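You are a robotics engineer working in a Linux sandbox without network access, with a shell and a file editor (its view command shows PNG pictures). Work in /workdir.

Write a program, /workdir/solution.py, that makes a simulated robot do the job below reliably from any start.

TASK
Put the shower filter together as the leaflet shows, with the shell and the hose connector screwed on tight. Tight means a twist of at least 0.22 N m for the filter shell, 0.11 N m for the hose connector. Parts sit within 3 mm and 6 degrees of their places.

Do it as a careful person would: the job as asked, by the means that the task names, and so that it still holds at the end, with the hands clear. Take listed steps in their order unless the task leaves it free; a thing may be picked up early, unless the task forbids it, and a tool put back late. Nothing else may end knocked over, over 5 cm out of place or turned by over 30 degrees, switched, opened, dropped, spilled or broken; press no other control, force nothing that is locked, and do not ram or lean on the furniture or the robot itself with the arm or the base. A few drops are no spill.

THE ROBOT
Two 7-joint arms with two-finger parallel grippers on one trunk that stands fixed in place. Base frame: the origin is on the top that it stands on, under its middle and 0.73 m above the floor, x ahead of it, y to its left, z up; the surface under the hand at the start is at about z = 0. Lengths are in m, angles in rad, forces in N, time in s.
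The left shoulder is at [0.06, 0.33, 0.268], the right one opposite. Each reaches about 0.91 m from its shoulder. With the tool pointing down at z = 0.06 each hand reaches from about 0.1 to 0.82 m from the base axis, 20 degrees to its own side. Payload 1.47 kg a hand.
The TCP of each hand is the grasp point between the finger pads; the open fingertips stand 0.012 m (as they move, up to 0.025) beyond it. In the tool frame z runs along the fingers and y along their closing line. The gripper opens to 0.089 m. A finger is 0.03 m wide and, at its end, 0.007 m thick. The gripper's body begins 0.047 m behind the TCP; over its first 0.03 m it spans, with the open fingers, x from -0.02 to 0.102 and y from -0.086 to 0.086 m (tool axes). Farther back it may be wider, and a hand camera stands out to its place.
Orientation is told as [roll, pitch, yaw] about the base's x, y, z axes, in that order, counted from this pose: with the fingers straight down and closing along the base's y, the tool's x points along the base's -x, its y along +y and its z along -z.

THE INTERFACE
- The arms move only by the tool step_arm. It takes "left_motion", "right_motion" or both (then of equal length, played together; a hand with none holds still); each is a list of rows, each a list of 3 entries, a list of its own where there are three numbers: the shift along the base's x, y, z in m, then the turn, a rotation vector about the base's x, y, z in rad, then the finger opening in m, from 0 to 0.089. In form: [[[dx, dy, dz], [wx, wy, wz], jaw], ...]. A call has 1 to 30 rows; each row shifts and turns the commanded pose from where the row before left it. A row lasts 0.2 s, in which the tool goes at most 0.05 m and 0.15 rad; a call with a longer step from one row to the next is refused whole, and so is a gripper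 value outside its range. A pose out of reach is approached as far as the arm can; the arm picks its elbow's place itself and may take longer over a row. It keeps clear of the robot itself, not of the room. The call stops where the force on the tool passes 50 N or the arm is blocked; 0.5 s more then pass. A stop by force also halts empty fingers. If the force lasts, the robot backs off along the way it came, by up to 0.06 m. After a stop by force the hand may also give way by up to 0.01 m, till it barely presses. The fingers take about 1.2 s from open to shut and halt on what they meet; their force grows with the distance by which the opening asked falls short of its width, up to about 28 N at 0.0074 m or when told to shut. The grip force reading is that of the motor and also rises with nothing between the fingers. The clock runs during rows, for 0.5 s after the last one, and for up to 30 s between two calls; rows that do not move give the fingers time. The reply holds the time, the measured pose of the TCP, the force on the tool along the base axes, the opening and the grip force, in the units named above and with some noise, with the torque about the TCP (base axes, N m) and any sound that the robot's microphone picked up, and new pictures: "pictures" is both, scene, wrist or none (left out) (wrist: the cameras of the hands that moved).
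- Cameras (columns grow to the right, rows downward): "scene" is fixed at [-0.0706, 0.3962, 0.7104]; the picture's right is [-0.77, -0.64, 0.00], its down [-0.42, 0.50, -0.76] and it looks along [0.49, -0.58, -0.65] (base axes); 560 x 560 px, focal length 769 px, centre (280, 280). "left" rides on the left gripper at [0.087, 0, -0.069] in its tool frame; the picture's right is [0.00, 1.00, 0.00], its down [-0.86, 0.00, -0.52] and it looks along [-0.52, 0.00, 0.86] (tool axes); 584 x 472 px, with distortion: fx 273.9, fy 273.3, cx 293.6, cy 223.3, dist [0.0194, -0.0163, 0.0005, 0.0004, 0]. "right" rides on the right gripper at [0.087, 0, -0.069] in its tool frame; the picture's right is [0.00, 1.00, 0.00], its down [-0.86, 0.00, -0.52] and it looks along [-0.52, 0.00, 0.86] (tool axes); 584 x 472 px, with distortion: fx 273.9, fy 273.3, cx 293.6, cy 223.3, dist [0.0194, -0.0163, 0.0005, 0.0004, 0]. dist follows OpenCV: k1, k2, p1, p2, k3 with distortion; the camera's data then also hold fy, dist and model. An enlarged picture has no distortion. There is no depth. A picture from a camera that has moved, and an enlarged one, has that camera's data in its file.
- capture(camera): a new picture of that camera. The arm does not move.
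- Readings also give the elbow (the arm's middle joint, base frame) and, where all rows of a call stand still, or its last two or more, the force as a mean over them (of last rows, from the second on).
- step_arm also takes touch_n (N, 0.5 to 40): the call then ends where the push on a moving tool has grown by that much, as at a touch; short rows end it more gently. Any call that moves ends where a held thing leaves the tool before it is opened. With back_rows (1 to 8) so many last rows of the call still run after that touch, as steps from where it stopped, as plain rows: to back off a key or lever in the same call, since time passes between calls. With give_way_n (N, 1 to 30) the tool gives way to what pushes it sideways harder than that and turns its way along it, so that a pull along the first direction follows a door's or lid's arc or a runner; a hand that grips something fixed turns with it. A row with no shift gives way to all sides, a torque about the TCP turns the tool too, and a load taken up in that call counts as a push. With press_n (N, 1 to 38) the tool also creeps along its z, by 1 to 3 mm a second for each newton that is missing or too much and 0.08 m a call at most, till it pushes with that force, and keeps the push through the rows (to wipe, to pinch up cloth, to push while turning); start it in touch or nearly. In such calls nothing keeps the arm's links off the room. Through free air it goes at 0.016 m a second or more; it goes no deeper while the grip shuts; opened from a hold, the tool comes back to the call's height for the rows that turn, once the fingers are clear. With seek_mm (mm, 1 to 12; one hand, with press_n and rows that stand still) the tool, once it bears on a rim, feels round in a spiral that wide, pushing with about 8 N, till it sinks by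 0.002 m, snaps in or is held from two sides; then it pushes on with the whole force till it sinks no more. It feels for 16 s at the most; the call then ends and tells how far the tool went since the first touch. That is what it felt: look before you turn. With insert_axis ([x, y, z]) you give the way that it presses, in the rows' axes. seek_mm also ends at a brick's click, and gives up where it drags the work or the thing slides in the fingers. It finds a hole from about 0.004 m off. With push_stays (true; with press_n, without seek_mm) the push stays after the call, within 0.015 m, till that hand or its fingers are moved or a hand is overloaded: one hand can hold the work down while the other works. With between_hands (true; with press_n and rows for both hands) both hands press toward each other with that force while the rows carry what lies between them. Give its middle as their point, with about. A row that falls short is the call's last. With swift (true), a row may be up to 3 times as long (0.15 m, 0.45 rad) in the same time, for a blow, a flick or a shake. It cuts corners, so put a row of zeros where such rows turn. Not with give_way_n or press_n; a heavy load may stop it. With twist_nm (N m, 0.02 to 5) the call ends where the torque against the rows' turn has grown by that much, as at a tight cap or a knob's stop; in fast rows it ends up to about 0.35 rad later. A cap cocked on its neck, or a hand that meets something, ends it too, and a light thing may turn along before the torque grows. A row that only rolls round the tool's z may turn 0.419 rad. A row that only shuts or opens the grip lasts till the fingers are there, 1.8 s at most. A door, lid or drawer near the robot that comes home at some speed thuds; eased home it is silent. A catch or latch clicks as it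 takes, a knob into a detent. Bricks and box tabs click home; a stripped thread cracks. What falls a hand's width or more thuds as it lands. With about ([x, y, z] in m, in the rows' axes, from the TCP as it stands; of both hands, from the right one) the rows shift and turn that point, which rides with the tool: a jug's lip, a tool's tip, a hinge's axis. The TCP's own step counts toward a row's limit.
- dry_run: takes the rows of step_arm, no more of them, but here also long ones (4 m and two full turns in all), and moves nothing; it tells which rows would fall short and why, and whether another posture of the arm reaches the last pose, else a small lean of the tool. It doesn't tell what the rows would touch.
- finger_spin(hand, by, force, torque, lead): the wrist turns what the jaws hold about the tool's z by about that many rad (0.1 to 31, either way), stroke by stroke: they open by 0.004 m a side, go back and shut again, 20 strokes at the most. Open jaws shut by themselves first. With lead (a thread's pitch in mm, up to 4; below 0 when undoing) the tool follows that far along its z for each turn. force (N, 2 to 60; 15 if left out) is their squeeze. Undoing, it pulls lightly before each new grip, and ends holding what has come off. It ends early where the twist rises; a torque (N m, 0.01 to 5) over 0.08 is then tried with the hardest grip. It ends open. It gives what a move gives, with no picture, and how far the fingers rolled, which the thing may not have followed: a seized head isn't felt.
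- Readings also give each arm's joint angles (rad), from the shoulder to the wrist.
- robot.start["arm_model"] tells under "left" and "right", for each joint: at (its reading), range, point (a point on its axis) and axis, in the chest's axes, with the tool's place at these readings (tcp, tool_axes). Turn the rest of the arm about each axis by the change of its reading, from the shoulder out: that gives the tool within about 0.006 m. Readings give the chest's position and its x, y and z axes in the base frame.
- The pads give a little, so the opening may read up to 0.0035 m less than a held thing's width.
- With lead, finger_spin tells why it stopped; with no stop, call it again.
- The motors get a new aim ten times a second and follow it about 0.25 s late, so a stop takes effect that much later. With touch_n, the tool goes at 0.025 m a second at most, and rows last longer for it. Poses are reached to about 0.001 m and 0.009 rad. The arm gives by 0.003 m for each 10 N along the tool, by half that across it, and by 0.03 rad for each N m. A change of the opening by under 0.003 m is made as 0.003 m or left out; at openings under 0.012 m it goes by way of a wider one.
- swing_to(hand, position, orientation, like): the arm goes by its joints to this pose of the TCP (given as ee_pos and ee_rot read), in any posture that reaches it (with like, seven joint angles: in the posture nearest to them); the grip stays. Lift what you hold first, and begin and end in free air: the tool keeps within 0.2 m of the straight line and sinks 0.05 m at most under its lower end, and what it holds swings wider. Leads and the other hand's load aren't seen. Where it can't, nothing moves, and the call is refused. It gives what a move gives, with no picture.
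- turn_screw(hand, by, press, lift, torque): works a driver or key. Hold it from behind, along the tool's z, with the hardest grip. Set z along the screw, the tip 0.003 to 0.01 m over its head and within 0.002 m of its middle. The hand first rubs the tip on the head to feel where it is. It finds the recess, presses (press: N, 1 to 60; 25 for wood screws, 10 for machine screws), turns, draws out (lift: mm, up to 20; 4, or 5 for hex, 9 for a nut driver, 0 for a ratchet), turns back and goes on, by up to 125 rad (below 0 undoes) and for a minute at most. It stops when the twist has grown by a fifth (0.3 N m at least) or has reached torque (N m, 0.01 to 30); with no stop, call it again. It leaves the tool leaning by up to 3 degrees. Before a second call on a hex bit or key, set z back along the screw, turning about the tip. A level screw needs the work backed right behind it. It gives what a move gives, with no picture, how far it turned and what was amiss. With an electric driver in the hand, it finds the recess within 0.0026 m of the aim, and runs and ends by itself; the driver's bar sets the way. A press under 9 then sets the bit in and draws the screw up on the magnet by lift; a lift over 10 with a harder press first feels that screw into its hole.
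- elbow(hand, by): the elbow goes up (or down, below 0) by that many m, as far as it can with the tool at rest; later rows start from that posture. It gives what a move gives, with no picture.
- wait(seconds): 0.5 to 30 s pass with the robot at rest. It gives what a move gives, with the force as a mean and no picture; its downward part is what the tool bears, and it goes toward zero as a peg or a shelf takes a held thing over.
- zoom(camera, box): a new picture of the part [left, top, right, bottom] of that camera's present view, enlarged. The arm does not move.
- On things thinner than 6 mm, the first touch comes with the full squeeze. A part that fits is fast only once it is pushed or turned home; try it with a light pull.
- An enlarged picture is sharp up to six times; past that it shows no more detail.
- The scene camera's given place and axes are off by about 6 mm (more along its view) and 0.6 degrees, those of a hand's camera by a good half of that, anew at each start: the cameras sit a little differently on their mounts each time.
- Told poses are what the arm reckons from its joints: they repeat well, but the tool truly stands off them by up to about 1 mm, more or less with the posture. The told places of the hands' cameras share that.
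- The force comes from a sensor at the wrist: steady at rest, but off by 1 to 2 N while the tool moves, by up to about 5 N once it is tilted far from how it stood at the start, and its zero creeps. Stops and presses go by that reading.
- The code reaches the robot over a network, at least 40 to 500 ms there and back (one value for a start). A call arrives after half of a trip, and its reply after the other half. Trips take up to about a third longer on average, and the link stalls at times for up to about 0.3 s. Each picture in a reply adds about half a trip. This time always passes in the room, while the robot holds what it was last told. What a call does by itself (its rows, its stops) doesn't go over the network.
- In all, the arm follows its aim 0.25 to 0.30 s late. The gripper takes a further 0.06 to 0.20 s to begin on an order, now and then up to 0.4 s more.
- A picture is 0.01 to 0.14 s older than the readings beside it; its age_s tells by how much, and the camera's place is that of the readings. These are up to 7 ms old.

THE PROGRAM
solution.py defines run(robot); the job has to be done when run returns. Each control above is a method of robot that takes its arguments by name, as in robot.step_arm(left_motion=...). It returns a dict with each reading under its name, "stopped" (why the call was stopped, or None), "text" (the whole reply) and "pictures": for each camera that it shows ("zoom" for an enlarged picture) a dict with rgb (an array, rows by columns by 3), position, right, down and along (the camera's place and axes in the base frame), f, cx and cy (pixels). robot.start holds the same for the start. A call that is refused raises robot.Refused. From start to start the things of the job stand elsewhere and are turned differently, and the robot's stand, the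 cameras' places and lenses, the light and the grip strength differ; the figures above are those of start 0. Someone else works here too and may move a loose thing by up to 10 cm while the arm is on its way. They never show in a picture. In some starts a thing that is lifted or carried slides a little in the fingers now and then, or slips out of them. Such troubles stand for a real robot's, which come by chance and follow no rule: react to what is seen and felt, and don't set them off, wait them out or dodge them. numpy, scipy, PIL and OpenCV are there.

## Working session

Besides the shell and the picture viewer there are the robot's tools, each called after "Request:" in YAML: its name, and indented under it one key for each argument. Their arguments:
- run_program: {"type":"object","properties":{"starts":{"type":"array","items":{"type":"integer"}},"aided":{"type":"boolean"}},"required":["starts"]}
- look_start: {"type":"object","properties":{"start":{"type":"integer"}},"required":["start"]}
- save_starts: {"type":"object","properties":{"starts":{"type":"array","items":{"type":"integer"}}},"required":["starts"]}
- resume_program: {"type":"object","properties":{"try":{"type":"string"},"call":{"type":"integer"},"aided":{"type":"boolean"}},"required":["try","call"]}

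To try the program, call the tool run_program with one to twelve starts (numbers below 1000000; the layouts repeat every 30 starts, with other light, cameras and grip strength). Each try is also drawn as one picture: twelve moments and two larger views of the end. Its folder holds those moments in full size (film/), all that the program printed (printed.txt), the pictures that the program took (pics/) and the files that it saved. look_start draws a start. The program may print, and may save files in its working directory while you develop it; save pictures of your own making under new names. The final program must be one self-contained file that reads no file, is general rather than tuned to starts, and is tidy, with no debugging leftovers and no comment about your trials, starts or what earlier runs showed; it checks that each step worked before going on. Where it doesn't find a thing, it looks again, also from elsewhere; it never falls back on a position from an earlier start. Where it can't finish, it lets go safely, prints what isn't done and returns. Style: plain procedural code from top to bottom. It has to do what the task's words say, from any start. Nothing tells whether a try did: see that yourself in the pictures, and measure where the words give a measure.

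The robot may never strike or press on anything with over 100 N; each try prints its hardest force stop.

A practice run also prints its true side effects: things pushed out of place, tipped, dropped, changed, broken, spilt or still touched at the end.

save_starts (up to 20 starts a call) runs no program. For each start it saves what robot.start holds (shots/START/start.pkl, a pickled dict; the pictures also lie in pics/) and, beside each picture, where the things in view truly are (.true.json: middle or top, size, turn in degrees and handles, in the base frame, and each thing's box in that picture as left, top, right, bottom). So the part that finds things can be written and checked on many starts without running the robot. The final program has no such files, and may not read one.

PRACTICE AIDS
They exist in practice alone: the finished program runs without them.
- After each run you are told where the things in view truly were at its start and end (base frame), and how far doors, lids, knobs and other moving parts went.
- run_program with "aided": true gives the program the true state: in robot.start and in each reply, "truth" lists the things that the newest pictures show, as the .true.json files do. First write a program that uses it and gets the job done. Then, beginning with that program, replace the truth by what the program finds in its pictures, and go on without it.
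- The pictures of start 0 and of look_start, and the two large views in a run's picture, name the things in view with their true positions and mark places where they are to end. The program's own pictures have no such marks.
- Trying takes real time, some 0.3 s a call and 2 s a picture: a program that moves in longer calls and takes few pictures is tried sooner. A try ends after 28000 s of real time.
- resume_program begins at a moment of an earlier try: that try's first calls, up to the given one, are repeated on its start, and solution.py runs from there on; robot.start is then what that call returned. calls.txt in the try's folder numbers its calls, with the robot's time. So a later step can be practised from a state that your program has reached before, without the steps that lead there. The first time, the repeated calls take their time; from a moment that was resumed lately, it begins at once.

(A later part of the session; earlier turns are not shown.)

```bash
cd /workdir && cat src/e_find.py
```

```text
# ---------------------------------------------------------------- finding things

def hues(view):
    """Log red/green and log blue/green of each pixel, less the camera's colour cast, which fades in bright parts."""
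    smooth = cv2.GaussianBlur(view["log"], (0, 0), 0.8)
    share = np.interp(smooth[..., 1:2], [5.15, 5.5, 5.62], [1, 0.47, 0])
    return smooth[..., [0, 2]] - smooth[..., 1:2] - np.float32(share * view["cast"])


def balance(views):
    """Find a camera's colour cast from how it shows the board."""
    for _ in range(3):
        offsets = np.vstack([hues(view)[::4, ::4].reshape(-1, 2) for view in views]) - BOARD_COLOUR
        board = np.linalg.norm(offsets, axis=1) < 0.16
        if board.mean() > 0.04:
            views[0]["cast"] += np.median(offsets[board], axis=0)


def likeness(view, colour):
    """0 to 1 for each pixel: how much it is of this colour."""
    if colour not in view:
        a, b, width = (np.array(value, np.float32) for value in COLOURS[colour])
        offset = hues(view) - a
        offset -= np.clip(offset @ (b - a) / ((b - a) @ (b - a)), 0, 1)[..., None] * (b - a)
        view[colour] = 1 / (1 + ((offset ** 2).sum(-1) / (1.7 * width) ** 2) ** 2)
    return view[colour]


def edge_maps(view, slack):
    """Edge clearness for eight directions, spread by `slack` pixels."""
    if ("edges", 0) not in view:
        gx, gy = gradients(view)
        view["edges", 0] = np.array([edge_strength(gx, gy, np.float32(np.cos(a)), np.float32(np.sin(a)), 0.05)
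                                     for a in np.arange(8) * np.pi / 8])
    if ("edges", slack) not in view:
        disc = cv2.getStructuringElement(cv2.MORPH_ELLIPSE, (2 * slack + 1,) * 2)
        view["edges", slack] = np.array([cv2.dilate(cv2.blur(m, (3, 3)), disc) for m in view["edges", 0]])
    return view["edges", slack]


def rate(name, pose, views, others, shifts=np.zeros((1, 3)), slack=0.0):
    """0 to 1 for each shift of a pose: how well the part's edges and colours agree with the pictures."""
    points, colours, outward = surface(name, pose, 0.004)
    colours[(colours == "steel") & (outward[:, 2] < 0.45)] = ""  # these faces mirror the table
    centre, sums = middle(name, pose), {}
    for view in views:
        if not in_picture(view, centre, -20):
            continue
        moved = (project(view, centre + shifts) - project(view, centre))[:, None] + 0.5
        _, pixels, normals = seen_edges(name, pose, view, others, 0.003)
        u, v = np.clip(pixels + moved, 0, view["size"] - 1).astype(int).transpose(2, 0, 1)
        ways = np.round(np.arctan2(normals[:, 1], normals[:, 0]) * 8 / np.pi).astype(int) % 8
        sums.setdefault("edge", []).append(edge_maps(view, round(slack * scale_at(view, centre)))[ways, v, u])
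        seen = ((unit(camera(view)[0] - points) * outward).sum(1) > 0.3) & (colours != "")
        seen[seen] = visible(view, points[seen], {**others, name: pose})
        for colour in set(colours[seen]):
            pixels = project(view, points[seen & (colours == colour)])
            u, v = np.clip(pixels + moved, 0, view["size"] - 1).astype(int).transpose(2, 0, 1)
            sums.setdefault(colour, []).append(likeness(view, colour)[v, u])
    if len(sums) < 2:
        return np.zeros(len(shifts))
    edges, tints = np.hstack(sums.pop("edge")), [np.hstack(values) for values in sums.values()]
    weights = [min(tint.shape[1], 30) for tint in tints]
    tint = np.exp(np.average([np.log(tint.mean(1) + 0.01) for tint in tints], 0, weights))
    likely = 0.7 if pose[1][2] < -0.85 and name not in SYMMETRIC else 1.0
    return edges.sum(1) / (edges.shape[1] + 8) * tint * likely


def support(job, points):
    """The height of the table, the board or its rails under points."""
    at, axes, half = job.boxes["rails"]
    return np.where(np.all((abs((points - at) @ axes) < half * 0.8)[..., :2], axis=-1), half[2], ground(job, points))


def at_rest(job, name, spot, axis):
    """The pose of a part that rests with its middle over a spot."""
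    return np.array([*spot[:2], support(job, spot) + rest_height(name, axis)]) - axis * HEIGHT[name] / 2, axis


def resting_poses(job, name, spot):
    """The ways in which a part may rest over a spot: upright, leaning, upside down or lying."""
    symmetric = name in SYMMETRIC
    axes = [UP] + [direction(a, 0.35) for a in np.arange(6) * np.pi / 3] + ([] if symmetric else [-UP])
    axes += [direction(a, tilt) for tilt in lying_tilts(name) for a in np.arange(10 if symmetric else 20) * np.pi / 10]
    return [at_rest(job, name, spot, axis) for axis in axes]


def search(name, poses, views, others, reach, loose=FREE):
    """The best rating and pose to be had from these poses, shifted by up to `reach`; the first wins a near tie."""
    grid = np.arange(-round(reach / 0.003), round(reach / 0.003) + 1) * 0.003
    shifts = np.array(list(itertools.product(grid, grid, [0])))
    ratings = np.array([rate(name, pose, views, others, shifts, 0.0018) for pose in poses])
    fits = [(0.0, 0.0, poses[0])]
    for i in {0, *np.argsort(-ratings.max(1))[:4]}:
        if ratings[i].max() > max(0.6 * ratings.max(), 0.03):
            pose = poses[i][0] + shifts[ratings[i].argmax()], poses[i][1]
            near = [view for view in views if in_picture(view, middle(name, pose), -20)]
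            pose = fit(name, pose, near, others, loose)
            rating = rate(name, pose, near, others)[0]
            fits.append((rating * (1.1 if i == 0 else 1.0), rating, pose))
    return max(fits, key=lambda entry: entry[0])[1:]


def plan_view(views, points, colour, hidden=None):
    """How much a grid of points is of a colour, as a mean over the pictures that show them."""
    total, count = np.zeros(points.shape[:2], np.float32), np.full(points.shape[:2], 1e-3, np.float32)
    for view in views:
        seen = visible(view, points.reshape(-1, 3), {}).reshape(total.shape)
        image = likeness(view, colour).copy()
        for body in hidden or []:
            hull = cv2.convexHull(np.clip(project(view, body), -2e4, 2e4).astype(np.int32))
            cv2.fillConvexPoly(image, hull, 0)
            cv2.polylines(image, [hull], True, 0, 7)
        total += seen * sample(image, project(view, points))
        count += seen
    return total / count


def table_grid(height):
    x, y = np.mgrid[0.06:0.7:0.003, -0.72:0.72:0.003]
    return np.stack([x, y, np.full_like(x, height)], -1)


def patch(views, colour, height):
    """Middle, axes and half size of the largest patch of a colour; its y axis runs along its length."""
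    points = table_grid(height)
    labels, count = ndimage.label(ndimage.binary_opening(plan_view(views, points, colour) > 0.4, iterations=2))
    if not count:
        return None
    largest = labels == 1 + np.bincount(labels.ravel())[1:].argmax()
    centre, size, degrees = cv2.minAreaRect(points[largest][:, :2].astype(np.float32))
    yaw = (np.radians(degrees + 90 * (size[0] > size[1])) + np.pi / 2) % np.pi - np.pi / 2
    return np.array([*centre, 0]), turn(UP * yaw), np.array([min(size) / 2, max(size) / 2, height])


def find_leaflet(views):
    """The middle of the leaflet's foot and its axes: where a white strip of its width begins."""
    points = table_grid(0.0)
    white, best = plan_view(views, points, "white"), (-1.0, None)
    pivot = np.array(white.shape[::-1]) / 2
    for degrees in range(-25, 26):
        warp = cv2.getRotationMatrix2D(pivot, degrees, 1)
        strips = cv2.blur(cv2.warpAffine(white, warp, white.shape[::-1]), (round(LEAFLET[1] / 0.003), 5))
        rise = strips[5:] - strips[:-5]
        row, column = np.unravel_index(rise.argmax(), rise.shape)
        j, i = cv2.invertAffineTransform(warp) @ [column, row + 2.5, 1]
        place = points[0, 0] + 0.003 * np.array([i, j, 0]), turn(-UP * np.radians(degrees))
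        best = max(best, (rise.max(), place), key=lambda entry: entry[0])
    return best[1] if best[0] > 0.25 else None


def find_furniture(job, views):
    board, cloth, leaflet = patch(views, "teal", BOARD_TOP), patch(views, "yellow", 0.015), find_leaflet(views)
    if board is None or leaflet is None or abs(board[2][:2] - BOARD_HALF).max() > 0.025:
        return False
    job.board, job.leaflet = board[:2], leaflet
    job.boxes["rails"] = board[0] + board[1] @ RAILS[0], board[1], RAILS[1]
    if cloth is not None and cloth[2][1] > 0.03:
        job.boxes["cloth"] = cloth[0], cloth[1], cloth[2] + [0.005, 0.005, 0.035]
    return True


def vacant(job, points):
    """Which points are clear of the leaflet and of the robot's mast and feet."""
    feet = [np.linalg.norm((points - arm.point[0])[..., :2], axis=-1) - 0.085 for arm in job.arm.values()]
    return np.minimum.reduce([box_distance(points, *MAST[1]), leaflet_distance(job, points) + 0.01, *feet]) > 0.015


def likely_spots(job, name, views, others):
    """Where the part's main colour stands out, other than on things that are accounted for."""
    points = table_grid(0.007 + COLOUR_HEIGHT[name])
    wedge = LEAFLET * [[x, y, z] for x, z in ((0, 0), (0.78, 1), (1, 0)) for y in (-0.51, 0.51)]
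    hidden = [job.leaflet[0] + wedge @ job.leaflet[1].T] + [surface(*body, 0.008)[0] for body in others.items()]
    plan, size = plan_view(views, points, MAIN_COLOUR[name], hidden), RADIUS[name] / 0.004
    heat = cv2.GaussianBlur(plan, (0, 0), size) - cv2.GaussianBlur(plan, (0, 0), 2.5 * size)
    wood = ndimage.binary_opening(plan_view(views, points, "wood") > 0.4, iterations=3) | (ground(job, points) > 0)
    table = cv2.fillConvexPoly(np.zeros(wood.shape, np.uint8), cv2.convexHull(cv2.findNonZero(np.uint8(wood))), 1)
    free = ndimage.binary_erosion(table, iterations=5) & vacant(job, points)
    peaks = free & (heat == ndimage.maximum_filter(heat, 11)) & (heat > 0.02)
    return points[peaks][np.argsort(-heat[peaks])[:6]]


def best_views(views, point):
    """For each camera, the picture that has a point best in view; the nearest comes first."""
    def cost(view):
        return np.linalg.norm(camera(view)[0] - point) - sum(in_picture(view, point, border) for border in (3, 45))

    first, *rest = sorted(views, key=cost)
    return [first] + [view for view in rest if view["mount"] is not first["mount"] and in_picture(view, point, 25)][:1]


def credit(job, name, rating, pose, view):
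    """What a rated pose is worth: 0 if it cannot be believed, more if upright or unmoved, less if tried in vain."""
    centre = middle(name, pose)
    rating *= in_picture(view, surface(name, pose, 0.008)[0]).mean() * vacant(job, centre)
    unmoved = name in job.parts and np.linalg.norm(middle(name, job.parts[name]) - centre) < 0.025
    misses = sum(other == name and np.linalg.norm(place - centre) < 0.025 for other, place in job.missed)
    return rating * (rating > SEEN) * (1 + 0.3 * unmoved) * (1 + 0.3 * (angle(pose[1], UP) < 0.1)) * 0.7 ** misses


def guesses_on_table(job, name, views, others):
    """Credit, pose and name for each place on the table where a part may be; a doubtful one gets a second opinion."""
    for spot in likely_spots(job, name, views, others):
        for view in best_views(views, spot):
            poses = [along_ray(view, (spot - axis * COLOUR_HEIGHT[name], axis), foot[2])
                     for foot, axis in resting_poses(job, name, spot)]
            rating, pose = search(name, poses, [view], others, 0.027, RESTING)
            pose = along_ray(view, pose, at_rest(job, name, middle(name, pose), pose[1])[0][2])
            yield credit(job, name, rating, pose, view), pose, name
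            if rating < 0.6 * SEEN or (rating > CLEAR and angle(pose[1], UP) < 0.1):
                break


def apart(a, b):
    """Whether two parts, each given as name and pose, have room beside each other."""
    return np.hypot(*(middle(*a) - middle(*b))[:2]) > min(0.8 * (RADIUS[a[0]] + RADIUS[b[0]]), 0.036)


def find_parts(job, views, guesses):
    """The likeliest pose of each part, from earlier guesses and those of these pictures; a place goes to one part only."""
    cup, loose, found, worths = STAGES[job.stage], ORDER[job.stage:], {}, {}
    for group in (STAGES[job.stage:job.stage + 2] + ["cartridge", "shell"], ["ring", "strainer", "connector"]):
        names = [name for name in group if name in STAGES + loose]
        guesses += [guess for name in names for guess in guesses_on_table(job, name, views, found)]
        for worth, pose, name in sorted(guesses, key=lambda guess: -guess[0]):
            part = cup if name in STAGES else name
            if name in names and part not in found and worth > 0 and all(apart((name, pose), b) for b in found.items()):
                found[part], worths[part] = pose, worth
    if loose and cup in found:
        name, foot = loose[0], found[cup][0]
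        others = {other: pose for other, pose in found.items() if other != name}
        for view in best_views(views, foot):
            rating, pose = search(name, poses_on_cup(name, foot), [view], others, 0.009, RESTING)
            guesses.append((credit(job, name, rating, pose, view), pose, "on the cup"))
        worth, pose, _ = max((guess for guess in guesses if guess[2] == "on the cup"), key=lambda guess: guess[0])
        if worth > worths.get(name, 0):
            found[name] = pose
    return found


def along_ray(view, pose, height):
    """A pose slid along the line of sight till its foot is at this height."""
    ray = pose[0] - camera(view)[0]
    return pose[0] + ray * (height - pose[0][2]) / ray[2], pose[1]


def poses_on_cup(name, foot):
    """The ways in which a part may sit on the cup: home, too high or cocked."""
    cocked = (0.01, 0.36), (0.012, 0.21), (0.02, 0.27), (0.032, 0.27), (0.048, 0.27)
    ways = [(high, UP) for high in (0, 0.009, 0.02, 0.032, 0.048)]
    ways += [(high, direction(a, tilt)) for high, tilt in cocked for a in np.arange(12) * np.pi / 6]
    return [(foot + UP * (SEAT[name] + HEIGHT[name] / 2 + high) - axis * HEIGHT[name] / 2, axis) for high, axis in ways]


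def survey(job):
    """Look over the table with both hands, from other places if need be, and find all that is not yet fitted."""
    wanted, found, guesses = [STAGES[job.stage]] + ORDER[job.stage:], {}, []
    for x, y, z, bearing in STATIONS + job.setbacks % 3 * np.array([-0.015, 0.025, -0.015, 0.1]):
        hands = sorted(SIDE, key=lambda hand: SIDE[hand] * tool_of(job, hand)[0][1])
        hands = [hand for hand in hands if travel(job, hand, [tool_down([x, SIDE[hand] * y, z], SIDE[hand] * bearing)])]
        views = []
        for hand in hands:
            grip(job, hand, OPEN)
            views += [zoom(job, hand, box) for box in ([0, 0, 330, 280], [254, 0, 584, 280])]
            balance(views[-2:])
        if not views or not (job.boxes or find_furniture(job, views)):
            continue
        found = find_parts(job, views, guesses)
        job.parts.update(found)
        if len(found) == len(wanted):
            break
    job.parts = found
    if wanted[0] not in found and job.stage:
        job.stage -= 1  # the part fitted last may have come off
    for name in wanted[:2]:
        if name not in found:
            raise Setback(f"the {name} is not to be seen")


def besides(job, name):
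    """All other parts, held or not."""
    held = {job.held[hand][0]: carried(job, hand) for hand in SIDE if job.held[hand]}
    return {other: pose for other, pose in {**job.parts, **held}.items() if other != name}


def stands(pose):
    return angle(pose[1], UP) < 0.06 and pose[0][2] < 0.022


def on_cup(job, name):
    foot, axis = job.parts.get(STAGES[job.stage], (UP, -UP))
    near = np.hypot(*(middle(name, job.parts[name]) - foot)[:2]) < 0.015
    return near and angle(axis, UP) < 0.4 and [name] == ORDER[job.stage:][:1]


def refine(job, name, poses, views, reach):
    """Rating and pose of a part near known poses; a standing part is put level on what it stands on."""
    rating, pose = search(name, poses, views, besides(job, name), reach)
    if name in SYMMETRIC and pose[1][2] < 0:
        pose = pose[0] + pose[1] * HEIGHT[name], -pose[1]
    if stands(pose):
        tops = support(job, pose[0] + 0.008 * np.array([direction(a) for a in np.arange(6)]))
        pose = along_ray(views[0], (pose[0], UP), tops[abs(tops - pose[0][2]).argmin()])
        pose = fit(name, pose, views, besides(job, name), LEVEL)[0], UP
    return rating, pose


def examine(job, hand, name):
    """Measure a part from where the hand is, with a second look from beside if it does not stand plainly."""
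    centre = middle(name, job.parts[name])
    views = [look(job, hand, centre, 0.07)]
    fitted = on_cup(job, name)
    poses = poses_on_cup(name, cup_of(job)[0]) if fitted else resting_poses(job, name, centre)
    known = job.parts[name] if fitted else at_rest(job, name, centre, job.parts[name][1])
    rating, pose = refine(job, name, [poses[0], known], views, 0.015)
    if rating < CLEAR or not stands(pose):
        here = job.aim[hand]
        asides = [shifted(here, here[1][:, 1] * side + UP * 0.02) for side in (0.06, -0.06)]
        aside = max(asides, key=lambda tool: hand_clearance(job, tool, job.jaw[hand]))
        if hand_clearance(job, aside, job.jaw[hand]) > 0.01 and not job.held[hand]:
            move(job, hand, aside)
            views.append(look(job, hand, centre, 0.07))
            move(job, hand, here)
        rating, pose = refine(job, name, [pose] + poses, views, 0.009 if fitted else 0.027)
    if rating < SEEN:
        raise Setback(f"the {name} is not where it was seen")
    job.parts[name] = pose


def examine_neighbours(job, hand, name):
    near = [other for other, pose in besides(job, name).items() if np.linalg.norm(pose[0] - job.parts[name][0]) < 0.14]
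    views = [zoom(job, hand, [60, 0, 524, 380])] if near else []
    for other in near:
        rating, pose = refine(job, other, [job.parts[other]], views, 0.015)
        if rating > CLEAR and stands(pose):
            job.parts[other] = pose


def calibrate(job, hand):
    """Find how a hand's camera sits on its mount, from looks at one standing part from all round."""
    def fitness(name):
        foot, axis = job.parts[name]
        doubts = [angle(axis, UP) > 0.15, abs(board_margin(job, foot)) < 0.02, foot[2] > 0.025]
        return sum(doubts) + (name in ("ring", "connector")) / 2 + np.linalg.norm(foot - [0.27, SIDE[hand] * 0.1, 0])

    name = min(job.parts, key=fitness)
    foot, views, poses = job.parts[name][0], [], []
    park(job, OTHER[hand])
    for bearing, ahead, aside, high in ((-1.3, 0, 0, 0.24), (-0.4, 0.04, 0.06, 0.15), (0.6, -0.03, -0.05, 0.16),
                                        (1.6, 0.03, 0, 0.14), (2.7, 0, 0.04, 0.2), (2.9, 0, -0.04, 0.14)):
        tool = tool_down(foot + UP * high, -SIDE[hand] * bearing)
        if travel(job, hand, [shifted(tool, tool[1] @ [ahead, aside, 0])]):
            view = look(job, hand, middle(name, job.parts[name]), 0.06)
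            rating, pose = refine(job, name, [(foot, UP), job.parts[name]], [view], 0.018)
            if rating < SEEN:
                raise Setback(f"the {name} is not where it was seen")
            views.append(view)
            poses.append(pose)
    if len(views) < 3:
        raise Setback(f"the {hand} hand cannot look round the {name}")
    pose = np.mean([pose[0] for pose in poses], 0), unit(np.mean([pose[1] for pose in poses], 0))
    if angle(pose[1], UP) < 0.08:
        pose = np.array([*pose[0][:2], support(job, pose[0])]), UP
    reaches = 0.004, 0.004, 0.003, 0.002, 0.0015, 0.001, 0.0007, 0.0005, 0.0005
    pose = fit(name, pose, views, besides(job, name), LEVEL if stands(pose) else FREE, job.mount[hand], reaches)
    if min(rate(name, pose, [view], besides(job, name), slack=0.0007)[0] for view in views) < SEEN:
        job.mount[hand][:] = 0
        raise Setback(f"the looks at the {name} do not agree")
    job.parts[name] = pose
```

```bash
cd /workdir && sed -n 1,300p src/f_steps.py
```

```text
# ---------------------------------------------------------------- taking and setting down

def cup_of(job):
    return job.parts[STAGES[job.stage]]


def carried(job, hand):
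    """The pose in the room of what a hand holds."""
    position, rot = tool_of(job, hand)
    foot, axis = job.held[hand][1]
    return position + rot @ foot, rot @ axis


def note_hold(job, hand, name, pose):
    position, rot = tool_of(job, hand)
    job.held[hand] = name, ((pose[0] - position) @ rot, pose[1] @ rot)


def tool_for(job, hand, pose, bearing):
    """The tool pose that brings the held part to a pose, with the closing line across `bearing`."""
    foot, axis = job.held[hand][1]
    rot = frame(pose[1], direction(bearing - np.pi / 2)) @ frame(axis, [0, 1, 0]).T
    return pose[0] - rot @ foot, rot


def backed(tool, by):
    return shifted(tool, -by * tool[1][:, 2])


def turn_between(a, b):
    return float(np.linalg.norm(turn_vector(a[1] @ b[1].T)))


def loose_jaw(name):
    """The opening at which the fingers pass a part; the ring is taken from within."""
    return 0.02 if name == "ring" else WIDTH[name] + 0.014


def grasp(name, pose, bearing, lean=0.0, corner=0):
    """The tool pose that grips a part across its axis, in the pads' middle or, with `corner` 1 or -1, at their edge."""
    across = direction(bearing - np.pi / 2)
    rot = frame(-pose[1], np.cross(across, -pose[1])) @ turn([0, lean, 0])
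    depth = min(GRASP_DEPTH[name], 0.005) if corner else GRASP_DEPTH[name]
    point = pose[0] + pose[1] * (GRASP_HEIGHT[name] - 0.003 * abs(corner))
    return point - rot @ [0.009 * corner, 0, fingertip(WIDTH[name]) - depth], rot


def free_grasps(job, hand, name, loyalty):
    """Ways to a grasp of a part that touch nothing else, straight ones first; `loyalty` favours the present turn."""
    pose, ranked = job.parts[name], []
    lying = abs(pose[1][2]) < 0.7
    bearings = np.arctan2(pose[1][1], pose[1][0]) + np.arange(0, 2 * np.pi, np.pi if lying else np.pi / 12)
    balls = hand_balls(loose_jaw(name))
    sizes = [0.0] if name == "ring" else np.arange(0, 2.5, 0.15)
    for size in sizes:
        for bearing, lean, corner in itertools.product(bearings, {size, -size}, (0, 1, -1) if size else [0]):
            tool = grasp(name, pose, bearing, lean, corner)
            centres = np.array([backed(tool, by)[0] + balls[:, :3] @ tool[1].T for by in np.linspace(0, HOVER, 6)])
            room = min(clearance(job, centres, balls[:, 3], [name]).min(), 0.016)
            if room > 0.001 and (part_distance(name, pose, centres) - balls[:, 3]).min() > 0:
                merit = 25 * room - size - 0.3 * abs(corner) - 0.35 * (lean > 0) + 0.3 * (lean == 0)
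                ranked.append((merit - loyalty * turn_between(tool, job.aim[hand]), [backed(tool, HOVER), tool]))
        ranked.sort(key=lambda entry: entry[0])
        while ranked and (ranked[-1][0] > 0.2 - size or size == sizes[-1]):
            yield ranked.pop()[1]


def reach_first(job, hand, choices):
    """Travel to the first of several runs of tool poses that the arm can make, and give that run."""
    for tools in itertools.islice(choices, 120):
        if travel(job, hand, tools):
            return tools
    raise Setback(f"the {hand} hand finds no free way to its work")


def close_on(job, hand, name, tool):
    """Feel the way to a grasp and grip the part."""
    if move(job, hand, tool, 0.005, touch_n=4):
        raise Setback(f"the fingers met something on their way to the {name}")
    if name == "ring":
        for jaw in np.linspace(0.026, WIDTH[name], 3):
            grip(job, hand, jaw)
    elif abs(grip(job, hand, 0) - WIDTH[name]) > 0.004:
        raise Setback(f"the fingers did not close on the {name}")


def hand_for(job, point):
    """The hand that is better placed for a point; now and then the left one gets its turn at the middle."""
    return "left" if point[1] > (-0.15 if job.setbacks % 3 == 2 else 0.15) else "right"


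def take(job, name):
    """Lift a part, and give the hand that has it."""
    hand = hand_for(job, job.parts[name][0])
    park(job, OTHER[hand])
    if not job.mount[hand].any():
        calibrate(job, hand)
    job.missed.append((name, middle(name, job.parts[name])))
    grip(job, hand, loose_jaw(name))
    reach_first(job, hand, free_grasps(job, hand, name, 0.03))
    examine(job, hand, name)
    examine_neighbours(job, hand, name)
    _, tool = reach_first(job, hand, free_grasps(job, hand, name, 0.1))
    close_on(job, hand, name, tool)
    job.missed.pop()
    note_hold(job, hand, name, job.parts.pop(name))
    if step(job, hand, UP * 0.05, rows=7):
        raise Setback(f"the {name} did not come up with the hand")
    check_hold(job, hand)
    return hand


def check_hold(job, hand):
    """See that a hand still has its part, and where it has slid to."""
    name, pose = job.held[hand][0], carried(job, hand)
    rot, pinch = tool_of(job, hand)[1], pose[0] + pose[1] * GRASP_HEIGHT[name]
    turns = [turn(rot[:, 1] * by) for by in (0, 0.15, -0.15, 0.3, -0.3)]
    poses = [(pinch + by @ (pose[0] - pinch) - UP * down, by @ pose[1]) for by in turns for down in (0, 0.005)]
    rating, seen = search(name, poses, [look(job, hand, middle(name, pose), 0.055)], {}, 0.003)
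    if rating < SEEN:
        raise Setback(f"the {name} is not in the hand as it should be")
    slid = np.linalg.norm(seen[0] - pose[0]) + 0.02 * angle(seen[1], pose[1])
    if slid > (0.006 if name == "ring" else 0.002):
        note_hold(job, hand, name, seen)


def withdraw(job, hand):
    """Back off along the fingers, and upward if they lean, till the hand is clear."""
    tool = job.aim[hand]
    way = unit(0.3 * UP - tool[1][:, 2])
    tools = [shifted(tool, way * by) for by in np.arange(0, 0.13, 0.01)]
    move(job, hand, max(tools, key=lambda there: min(hand_clearance(job, there, job.jaw[hand]), 0.025)), 0.012)


def release(job, hand):
    name = job.held[hand][0]
    job.parts[name], job.held[hand] = carried(job, hand), None
    grip(job, hand, loose_jaw(name))
    withdraw(job, hand)


def holder(foot, bearing):
    """The left hand's way to its grip round the cup, from the side and a little from above."""
    rot = frame(direction(bearing, 1.92), UP)
    tool = foot + UP * 0.026 - rot[:, 2] * 0.011, rot
    return [shifted(backed(tool, 0.06), UP * 0.03), backed(tool, 0.045), tool]


def site_room(job, foot, skip):
    """The room that the holding hand has at a site of the cup, for each of its bearings."""
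    balls = hand_balls(OPEN)
    centres = [[at + balls[:, :3] @ rot.T for at, rot in holder(foot, bearing)] for bearing in HOLD_BEARINGS]
    return dict(zip(HOLD_BEARINGS, (room_distance(job, np.array(centres), skip) - balls[:, 3]).min((1, 2))))


def site_merit(job, name, foot):
    """How well a spot suits a part; for the cup it is below 0 where the work cannot be done."""
    gap = room_distance(job, foot + np.outer([0.005, 0.03, 0.06], UP), [name]).min() - RADIUS[name]
    merit = min(gap - 0.022, 0.04, board_margin(job, foot) - 0.04)
    if name in STAGES:
        room = max(site_room(job, foot, [name] + ORDER[:-1]).values())
        return min(merit, -3 * box_distance(foot[:2], *SITE), room - 0.01)
    if name != ORDER[job.stage]:
        merit = min(merit, box_distance((foot - cup_of(job)[0])[:2], *HOLD_LANE))
    return merit - 0.03 * np.linalg.norm(foot - [0.3, 0, 0])


def regrip_merit(job, name, pose):
    """How well a lying part can be taken anew, by a hand that leans in over its top from its own side."""
    tool = grasp(name, pose, np.arctan2(pose[1][1], pose[1][0]) + np.pi, 1.1 - angle(pose[1], UP))
    room = min(hand_clearance(job, backed(tool, by), loose_jaw(name)) for by in (0.02, HOVER))
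    return 40 * min(room, 0.016) + SIDE[hand_for(job, pose[0])] * pose[1][1]


def set_down(job, hand):
    """Stand the held part on a free spot of the board, or lay it there if this grip cannot stand it up."""
    name, ranked = job.held[hand][0], []
    grid = itertools.product(np.arange(-0.09, 0.1, 0.015), np.arange(-0.2, 0.21, 0.02), [BOARD_TOP])
    spots = sorted(job.board[0] + np.array(list(grid)) @ job.board[1].T, key=lambda spot: -site_merit(job, name, spot))
    for size in [0, 0.2, 0.4, 0.55] + lying_tilts(name)[:1]:
        for i, tilt, bearing in itertools.product((0, 4, 12), {size, -size}, np.arange(12) * np.pi / 6):
            pose = at_rest(job, name, spots[i], direction(bearing, tilt))
            tool = tool_for(job, hand, pose, bearing)
            room = min(hand_clearance(job, backed(tool, by), loose_jaw(name)) for by in (0, 0.03))
            if room > 0.001:
                merit = 25 * min(room, 0.016) - 5 * size - 0.03 * i - 0.1 * turn_between(tool, job.aim[hand])
                ranked.append((merit + (regrip_merit(job, name, pose) if size > 1 else 0), tool))
    ranked.sort(key=lambda entry: -entry[0])
    _, tool = reach_first(job, hand, [[shifted(tool, UP * 0.05), tool] for _, tool in ranked])
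    sink = np.clip(hand_clearance(job, tool, WIDTH[name]) / 2 - 0.0005, 0, 0.003)
    move(job, hand, shifted(tool, -UP * sink), 0.002, touch_n=2.5)
    release(job, hand)


def set_cup(job):
    """See to it that the cup stands where both hands can work on it."""
    name, least = STAGES[job.stage], -0.005 if job.stage else 0.003
    for _ in range(4):
        foot, axis = cup_of(job)
        if angle(axis, UP) < 0.4 and site_merit(job, name, foot * [1, 1, 0] + UP * BOARD_TOP) > least:
            return
        hand = take(job, name)
        set_down(job, hand)
        examine(job, hand, name)
    raise Setback("the cup does not stand where it can be worked on")


def fetch(job, name):
    """Get a part into a hand along the fingers, standing it up first if need be, and give that hand."""
    for _ in range(4):
        hand = take(job, name)
        if angle(job.held[hand][1][1], -UP) < 0.12:
            return hand
        set_down(job, hand)
        examine(job, hand, name)
    raise Setback(f"the {name} cannot be gripped straight")


# ---------------------------------------------------------------- fitting

def bearing_of(tool):
    """The side on which a tool that points downward has its camera, or the way in which a lying one points."""
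    return np.arctan2(tool[1][1, 1], tool[1][0, 1]) + np.pi / 2


def bearings_near(job, hand):
    """Bearings all round, the nearest to the hand's present one first."""
    return bearing_of(job.aim[hand]) + np.array([0, 1, -1, 2, -2, 3, -3, 4]) * np.pi / 4


def turned(tool, by):
    """The poses on a tool's way as it screws down by this angle."""
    return [(tool[0], turn(-UP * by * share) @ tool[1]) for share in (0, 0.5, 1)]


def entered(job, name, pose):
    """Whether a part has found its way into or onto the cup, and only has to go down."""
    offset = pose[0] - cup_of(job)[0]
    return np.hypot(*offset[:2]) < 0.009 and 0.015 < offset[2] < ENTERED[name]


def put_on(job, hand, name):
    """Lower the held part onto the cup, start its thread if it has one, and let go."""
    def way(bearing):
        foot = cup_of(job)[0]
        top = HEIGHT[STAGES[job.stage]]
        over, low = (tool_for(job, hand, (foot + UP * z, UP), bearing) for z in (top + 0.02, LOWERED[name]))
        return [shifted(over, direction(bearing) * -0.05), over, *turned(low, LONG_STROKE * (name in TWIST))]

    bearings = [bearing for bearing in bearings_near(job, hand)
                if hand_clearance(job, way(bearing)[2], loose_jaw(name), STAGES) > 0.005]
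    reach_first(job, hand, map(way, bearings))
    check_hold(job, hand)
    examine(job, hand, STAGES[job.stage])
    if not stands(cup_of(job)) or angle(job.held[hand][1][1], -UP) > 0.2:
        raise Setback(f"the {name} cannot be set straight on the cup")
    _, over, low, *_ = way(bearing_of(job.aim[hand]))
    if move(job, hand, over, 0.01):
        raise Setback(f"the {name} did not arrive over the cup")
    if not move(job, hand, low, 0.002, touch_n=2.5):
        examine(job, hand, STAGES[job.stage])
    for spiral in (3, 4, 6):
        if (carried(job, hand)[0] - cup_of(job)[0])[2] > ENTERED[name] and name != "ring":
            step(job, hand, rows=3, press_n=10, seek_mm=spiral, insert_axis=[0, 0, -1])
    if not entered(job, name, carried(job, hand)):
        raise Setback(f"the {name} does not go onto the cup")
    if name in TWIST:
        to_axis = carried(job, hand)[0] - tool_of(job, hand)[0]
        step(job, hand, spin=-UP * LONG_STROKE, rows=30, press_n=5, twist_nm=0.08, insert_axis=[0, 0, -1],
             about=to_axis.tolist())
    release(job, hand)


def come_over(job, name, bearings, stroke=0.0):
    """Bring the right hand over the part on the cup, with room to turn by `stroke`, and give its bearing."""
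    foot = cup_of(job)[0]
    top = max(HEIGHT[STAGES[job.stage]], (job.parts[name][0] - foot)[2] + HEIGHT[name])
    reach_first(job, "right", [[tool_down(foot + UP * (top + 0.05), bearing),
                                *turned(tool_down(foot + UP * (top - 0.02), bearing), stroke)] for bearing in bearings])
    return bearing_of(job.aim["right"])


def above_seat(job, name):
    """Look at the part on the cup, and tell how far its highest side is above its place."""
    if name not in TWIST:
        examine(job, "right", STAGES[job.stage])
    examine(job, "right", name)
    foot, axis = job.parts[name]
    if not on_cup(job, name):
        raise Setback(f"the {name} is not on the cup")
    if name in TWIST:
        job.parts[STAGES[job.stage]] = np.array([*foot[:2], cup_of(job)[0][2]]), UP
    return (foot - cup_of(job)[0])[2] + RADIUS[name] * np.hypot(*axis[:2]) - SEAT[name]


def press_on(job, name, jaw, force, level, aside=np.zeros(3)):
    """Press on the part on the cup with the fingertips, drawing them in from `aside`; tells their height over `level`."""
    foot, bearing = cup_of(job)[0], bearing_of(job.aim["right"])
    top = middle(name, job.parts[name])[2] + rest_height(name, -job.parts[name][1]) - foot[2]
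    near, deep = (tool_down(foot + aside + UP * (z + fingertip(jaw)), bearing)
```

```bash
cd /workdir && sed -n 300,530p src/f_steps.py
```

```text
    near, deep = (tool_down(foot + aside + UP * (z + fingertip(jaw)), bearing)
                  for z in (max(top, HEIGHT["cup"]) + 0.005, level - 0.004))
    move(job, "right", tool_down([*foot[:2], max(job.aim["right"][0][2], near[0][2])], bearing))
    grip(job, "right", jaw)
    if not move(job, "right", near, 0.005, touch_n=3):
        move(job, "right", deep, 0.001, touch_n=4)
    step(job, "right", rows=10, press_n=force)
    if aside.any():
        step(job, "right", -aside, rows=12, press_n=force)
    height = tool_of(job, "right")[0][2] - fingertip(jaw) - foot[2] - level
    if name == "ring":
        grip(job, "right", 0.07)  # fingers that have slid down its sides would lift the cup by it
    return height


def press_home(job, name):
    """Push the strainer or the cartridge down onto its seat."""
    come_over(job, name, bearings_near(job, "right"))
    above_seat(job, name)
    for force in (12, 24, 38):
        if press_on(job, name, 0.02 * (name == "cartridge"), force, SEAT[name] + HEIGHT[name]) < 0.0015:
            return
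    raise Setback(f"the {name} does not go down onto its seat")


def centre_ring(job):
    """Take the cocked ring by its sides, lift it clear of the cup's rim and lower it again on the cup's axis."""
    centre, foot = middle("ring", job.parts["ring"]), cup_of(job)[0]
    tool = tool_down(centre + UP * (fingertip(0.057) - 0.006), bearing_of(job.aim["right"]))
    grip(job, "right", 0.07)
    move(job, "right", shifted(tool, UP * (job.aim["right"][0] - tool[0])))
    if not move(job, "right", tool, 0.005, touch_n=3):
        grip(job, "right", 0.057)
        step(job, "right", UP * 0.021, rows=6)
        step(job, "right", (foot - centre) * [1, 1, 0], rows=2)
        step(job, "right", -UP * 0.021, rows=21, touch_n=7)
        grip(job, "right", 0.07)
    withdraw(job, "right")


def face_ring(job, quarter_turns):
    """Turn the closing line across the ring's slope, or by a quarter turn along it; gives the way down that slope."""
    low = np.arctan2(*job.parts["ring"][1][1::-1])
    bearings = low + np.pi * (quarter_turns / 2 + np.arange(2))
    come_over(job, "ring", sorted(bearings, key=lambda bearing: -np.cos(bearing - bearing_of(job.aim["right"]))))
    return direction(low)


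def seat_ring(job):
    """Centre the ring; if it still hangs on the cup's rim, draw it over with one finger. Then push it down the neck."""
    come_over(job, "ring", bearings_near(job, "right"))
    high = above_seat(job, "ring")
    for steep, force in ((0.3, 8), (0.17, 12), (0.3, 5), (0.17, 12)):
        if angle(job.parts["ring"][1], UP) > steep and high > 0.008:
            face_ring(job, 0)
            centre_ring(job)
            high = above_seat(job, "ring")
        downhill = face_ring(job, 1)
        if high < 0.008 or press_on(job, "ring", 0.051, force, HEIGHT["cup"], 0.0025 * downhill) < 0.003:
            high = min(high, press_on(job, "ring", 0.056, 4, SEAT["ring"] + HEIGHT["ring"]))
        withdraw(job, "right")
        before, high = high, above_seat(job, "ring")
        if max(before, high) < 0.005:
            return
    raise Setback("the ring does not go down onto the shoulder")


def grip_on_cup(job, name):
    tool = grasp(name, (job.parts[name][0], UP), bearing_of(job.aim["right"]))
    grip(job, "right", loose_jaw(name))
    move(job, "right", shifted(tool, UP * (job.aim["right"][0] - tool[0])))
    close_on(job, "right", name, tool)


def turn_back(job, name, bearing):
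    """Open the right hand, turn it back to a bearing and grip again."""
    back = (bearing - bearing_of(job.aim["right"]) + 0.5) % (2 * np.pi) - 0.5
    grip(job, "right", loose_jaw(name))
    step(job, "right", spin=UP * back, rows=1 + int(abs(back) / 0.148))
    close_on(job, "right", name, grasp(name, job.parts[name], bearing))


def run_down(job, name):
    """Turn a part down its thread in long strokes till it sinks no more; the cup's own friction holds against that."""
    bearing = come_over(job, name, bearings_near(job, "right"), LONG_STROKE)
    left, sunk = above_seat(job, name), []
    grip_on_cup(job, name)
    for _ in range(10):
        before = tool_of(job, "right")[0]
        stopped = step(job, "right", spin=-UP * LONG_STROKE, rows=30, press_n=4, twist_nm=0.09)
        sunk.append((before - tool_of(job, "right")[0])[2])
        still = sunk[-1] < 0.0004 and (stopped or len(sunk) > 1 and sum(sunk[-2:]) < 0.0008)
        if still and left - sum(sunk) < 0.004:
            break
        if sunk[-1] < 0.0002 and not stopped and left - sum(sunk) >= 0.004:
            step(job, "right", rows=3, press_n=8, seek_mm=4)
            job.parts[name] = job.parts[name][0] + (tool_of(job, "right")[0] - before) * [1, 1, 0], UP
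        job.parts[name] = job.parts[name][0] - UP * sunk[-1], UP
        turn_back(job, name, bearing)
    grip(job, "right", loose_jaw(name))
    withdraw(job, "right")
    if above_seat(job, name) > 0.0035:
        raise Setback(f"the {name} does not run down its thread")


def hold_cup(job, name):
    """Take the cup in the left hand, first putting the loose connector aside if it is in the way."""
    foot = cup_of(job)[0]
    if name == "shell" and "connector" in job.parts and max(site_room(job, foot, STAGES + [name]).values()) <= 0:
        set_down(job, take(job, "connector"))
    rooms = site_room(job, foot, STAGES + [name])
    bearings = sorted(rooms, key=lambda bearing: -min(rooms[bearing], 0.012))
    park(job, "right")
    grip(job, "left", OPEN)
    _, near, hold = reach_first(job, "left", [holder(foot, bearing) for bearing in bearings if rooms[bearing] > 0])
    if move(job, "left", near, 0.005, touch_n=4):
        raise Setback("the left hand met something on its way to the cup")
    close_on(job, "left", "cup", hold)


def tighten(job, name):
    """With the cup in the left hand, turn the part on in small steps till the twist stays well over what is asked."""
    away = bearing_of(job.aim["left"])
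    bearing = come_over(job, name, away + SHORT_STROKE * np.array([0.5, 1, 0, 1.5, -0.5]), SHORT_STROKE)
    above_seat(job, name)
    zero = reading(job, "right", "moment")[2]
    grip_on_cup(job, name)
    twists, reached = [0.0, 0.0], 0.0
    while reached < TWIST[name] and len(twists) < 90:
        if turn_between(tool_down(UP, bearing), job.aim["right"]) > SHORT_STROKE - 0.04:
            turn_back(job, name, bearing)
        missing = TWIST[name] - max(twists[-1], 0)
        step(job, "right", spin=-UP * (missing > 0) * (0.012 + missing / STIFFNESS))
        twists.append(reading(job, "right", "moment")[2] - zero)
        reached = max(reached, np.median(twists[-3:]))
    grip(job, "right", loose_jaw(name))
    if reached < 1.25 * TIGHT[name]:
        raise Setback(f"the {name} does not get tight")
    print(f"The {name} is tightened with {reached:.2f} N m.")


def add_part(job, name):
    """Fit the next part; it may already be on the cup from an earlier attempt."""
    if not on_cup(job, name):
        set_cup(job)
    if not entered(job, name, job.parts[name]):
        put_on(job, fetch(job, name), name)
    park(job, "left")
    if name in TWIST:
        run_down(job, name)
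        hold_cup(job, name)
        tighten(job, name)
    elif name == "ring":
        seat_ring(job)
    else:
        press_home(job, name)
    del job.parts[name]
    job.parts[STAGES[job.stage + 1]] = job.parts.pop(STAGES[job.stage])
    job.stage, job.setbacks = job.stage + 1, 0
    withdraw(job, "right")
    if name in TWIST:
        park(job, "right")
        grip(job, "left", OPEN)
        withdraw(job, "left")


# ---------------------------------------------------------------- the job

def new_job(robot):
    start, unseen = robot.start, (np.array([9.0, 0, 0]), np.eye(3))
    job = SimpleNamespace(robot=robot, reply=start, stage=0, setbacks=0, parts={}, boxes={}, missed=[],
                          board=unseen, leaflet=unseen, held=dict.fromkeys(SIDE), jaw=dict.fromkeys(SIDE, OPEN),
                          mount={hand: np.zeros(6) for hand in SIDE}, cast={hand: np.zeros(2) for hand in SIDE})
    job.dead_ends = dict.fromkeys(SIDE, 0)
    job.arm = {hand: load_arm(start, hand) for hand in SIDE}
    job.aim = {hand: tool_of(job, hand) for hand in SIDE}
    return job


def let_go(job):
    """Put down what the hands carry, open them and draw them back, the upper one first."""
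    for hand in sorted(SIDE, key=lambda hand: -tool_of(job, hand)[0][2]):
        width = reading(job, hand, "gripper_width")
        if job.held[hand] and width > 0.005:
            step(job, hand, UP * max(0.0, 0.2 - job.aim[hand][0][2]), rows=15)
            set_down(job, hand)
        else:
            job.held[hand] = None
            grip(job, hand, min(width + 0.014, OPEN) if job.jaw[hand] == 0 else job.jaw[hand])
            withdraw(job, hand)


def work(job):
    """Fit all that is not yet fitted; when a step keeps going wrong, the cameras are calibrated anew."""
    if job.setbacks % 5 == 4:
        job.mount = {hand: np.zeros(6) for hand in SIDE}
    survey(job)
    if not job.mount["right"].any():
        calibrate(job, "right")
    for name in ORDER[job.stage:]:
        if name not in job.parts:
            survey(job)
        add_part(job, name)
    survey(job)
    if angle(cup_of(job)[1], UP) > 0.4:
        set_cup(job)


def run(robot):
    job = new_job(robot)
    for _ in range(MOST_SETBACKS):
        try:
            let_go(job)
            work(job)
            break
        except (Setback, robot.Refused) as setback:
            job.setbacks += 1
            print(f"Trying again: {setback}.")
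    try:
        let_go(job)
        for hand in SIDE:
            park(job, hand)
    except (Setback, robot.Refused) as setback:
        print(f"The hands are not back at the sides: {setback}.")
    if job.stage < len(ORDER):
        print("Not fitted:", ", ".join(ORDER[job.stage:]))
    else:
        print("The filter is put together.")
```

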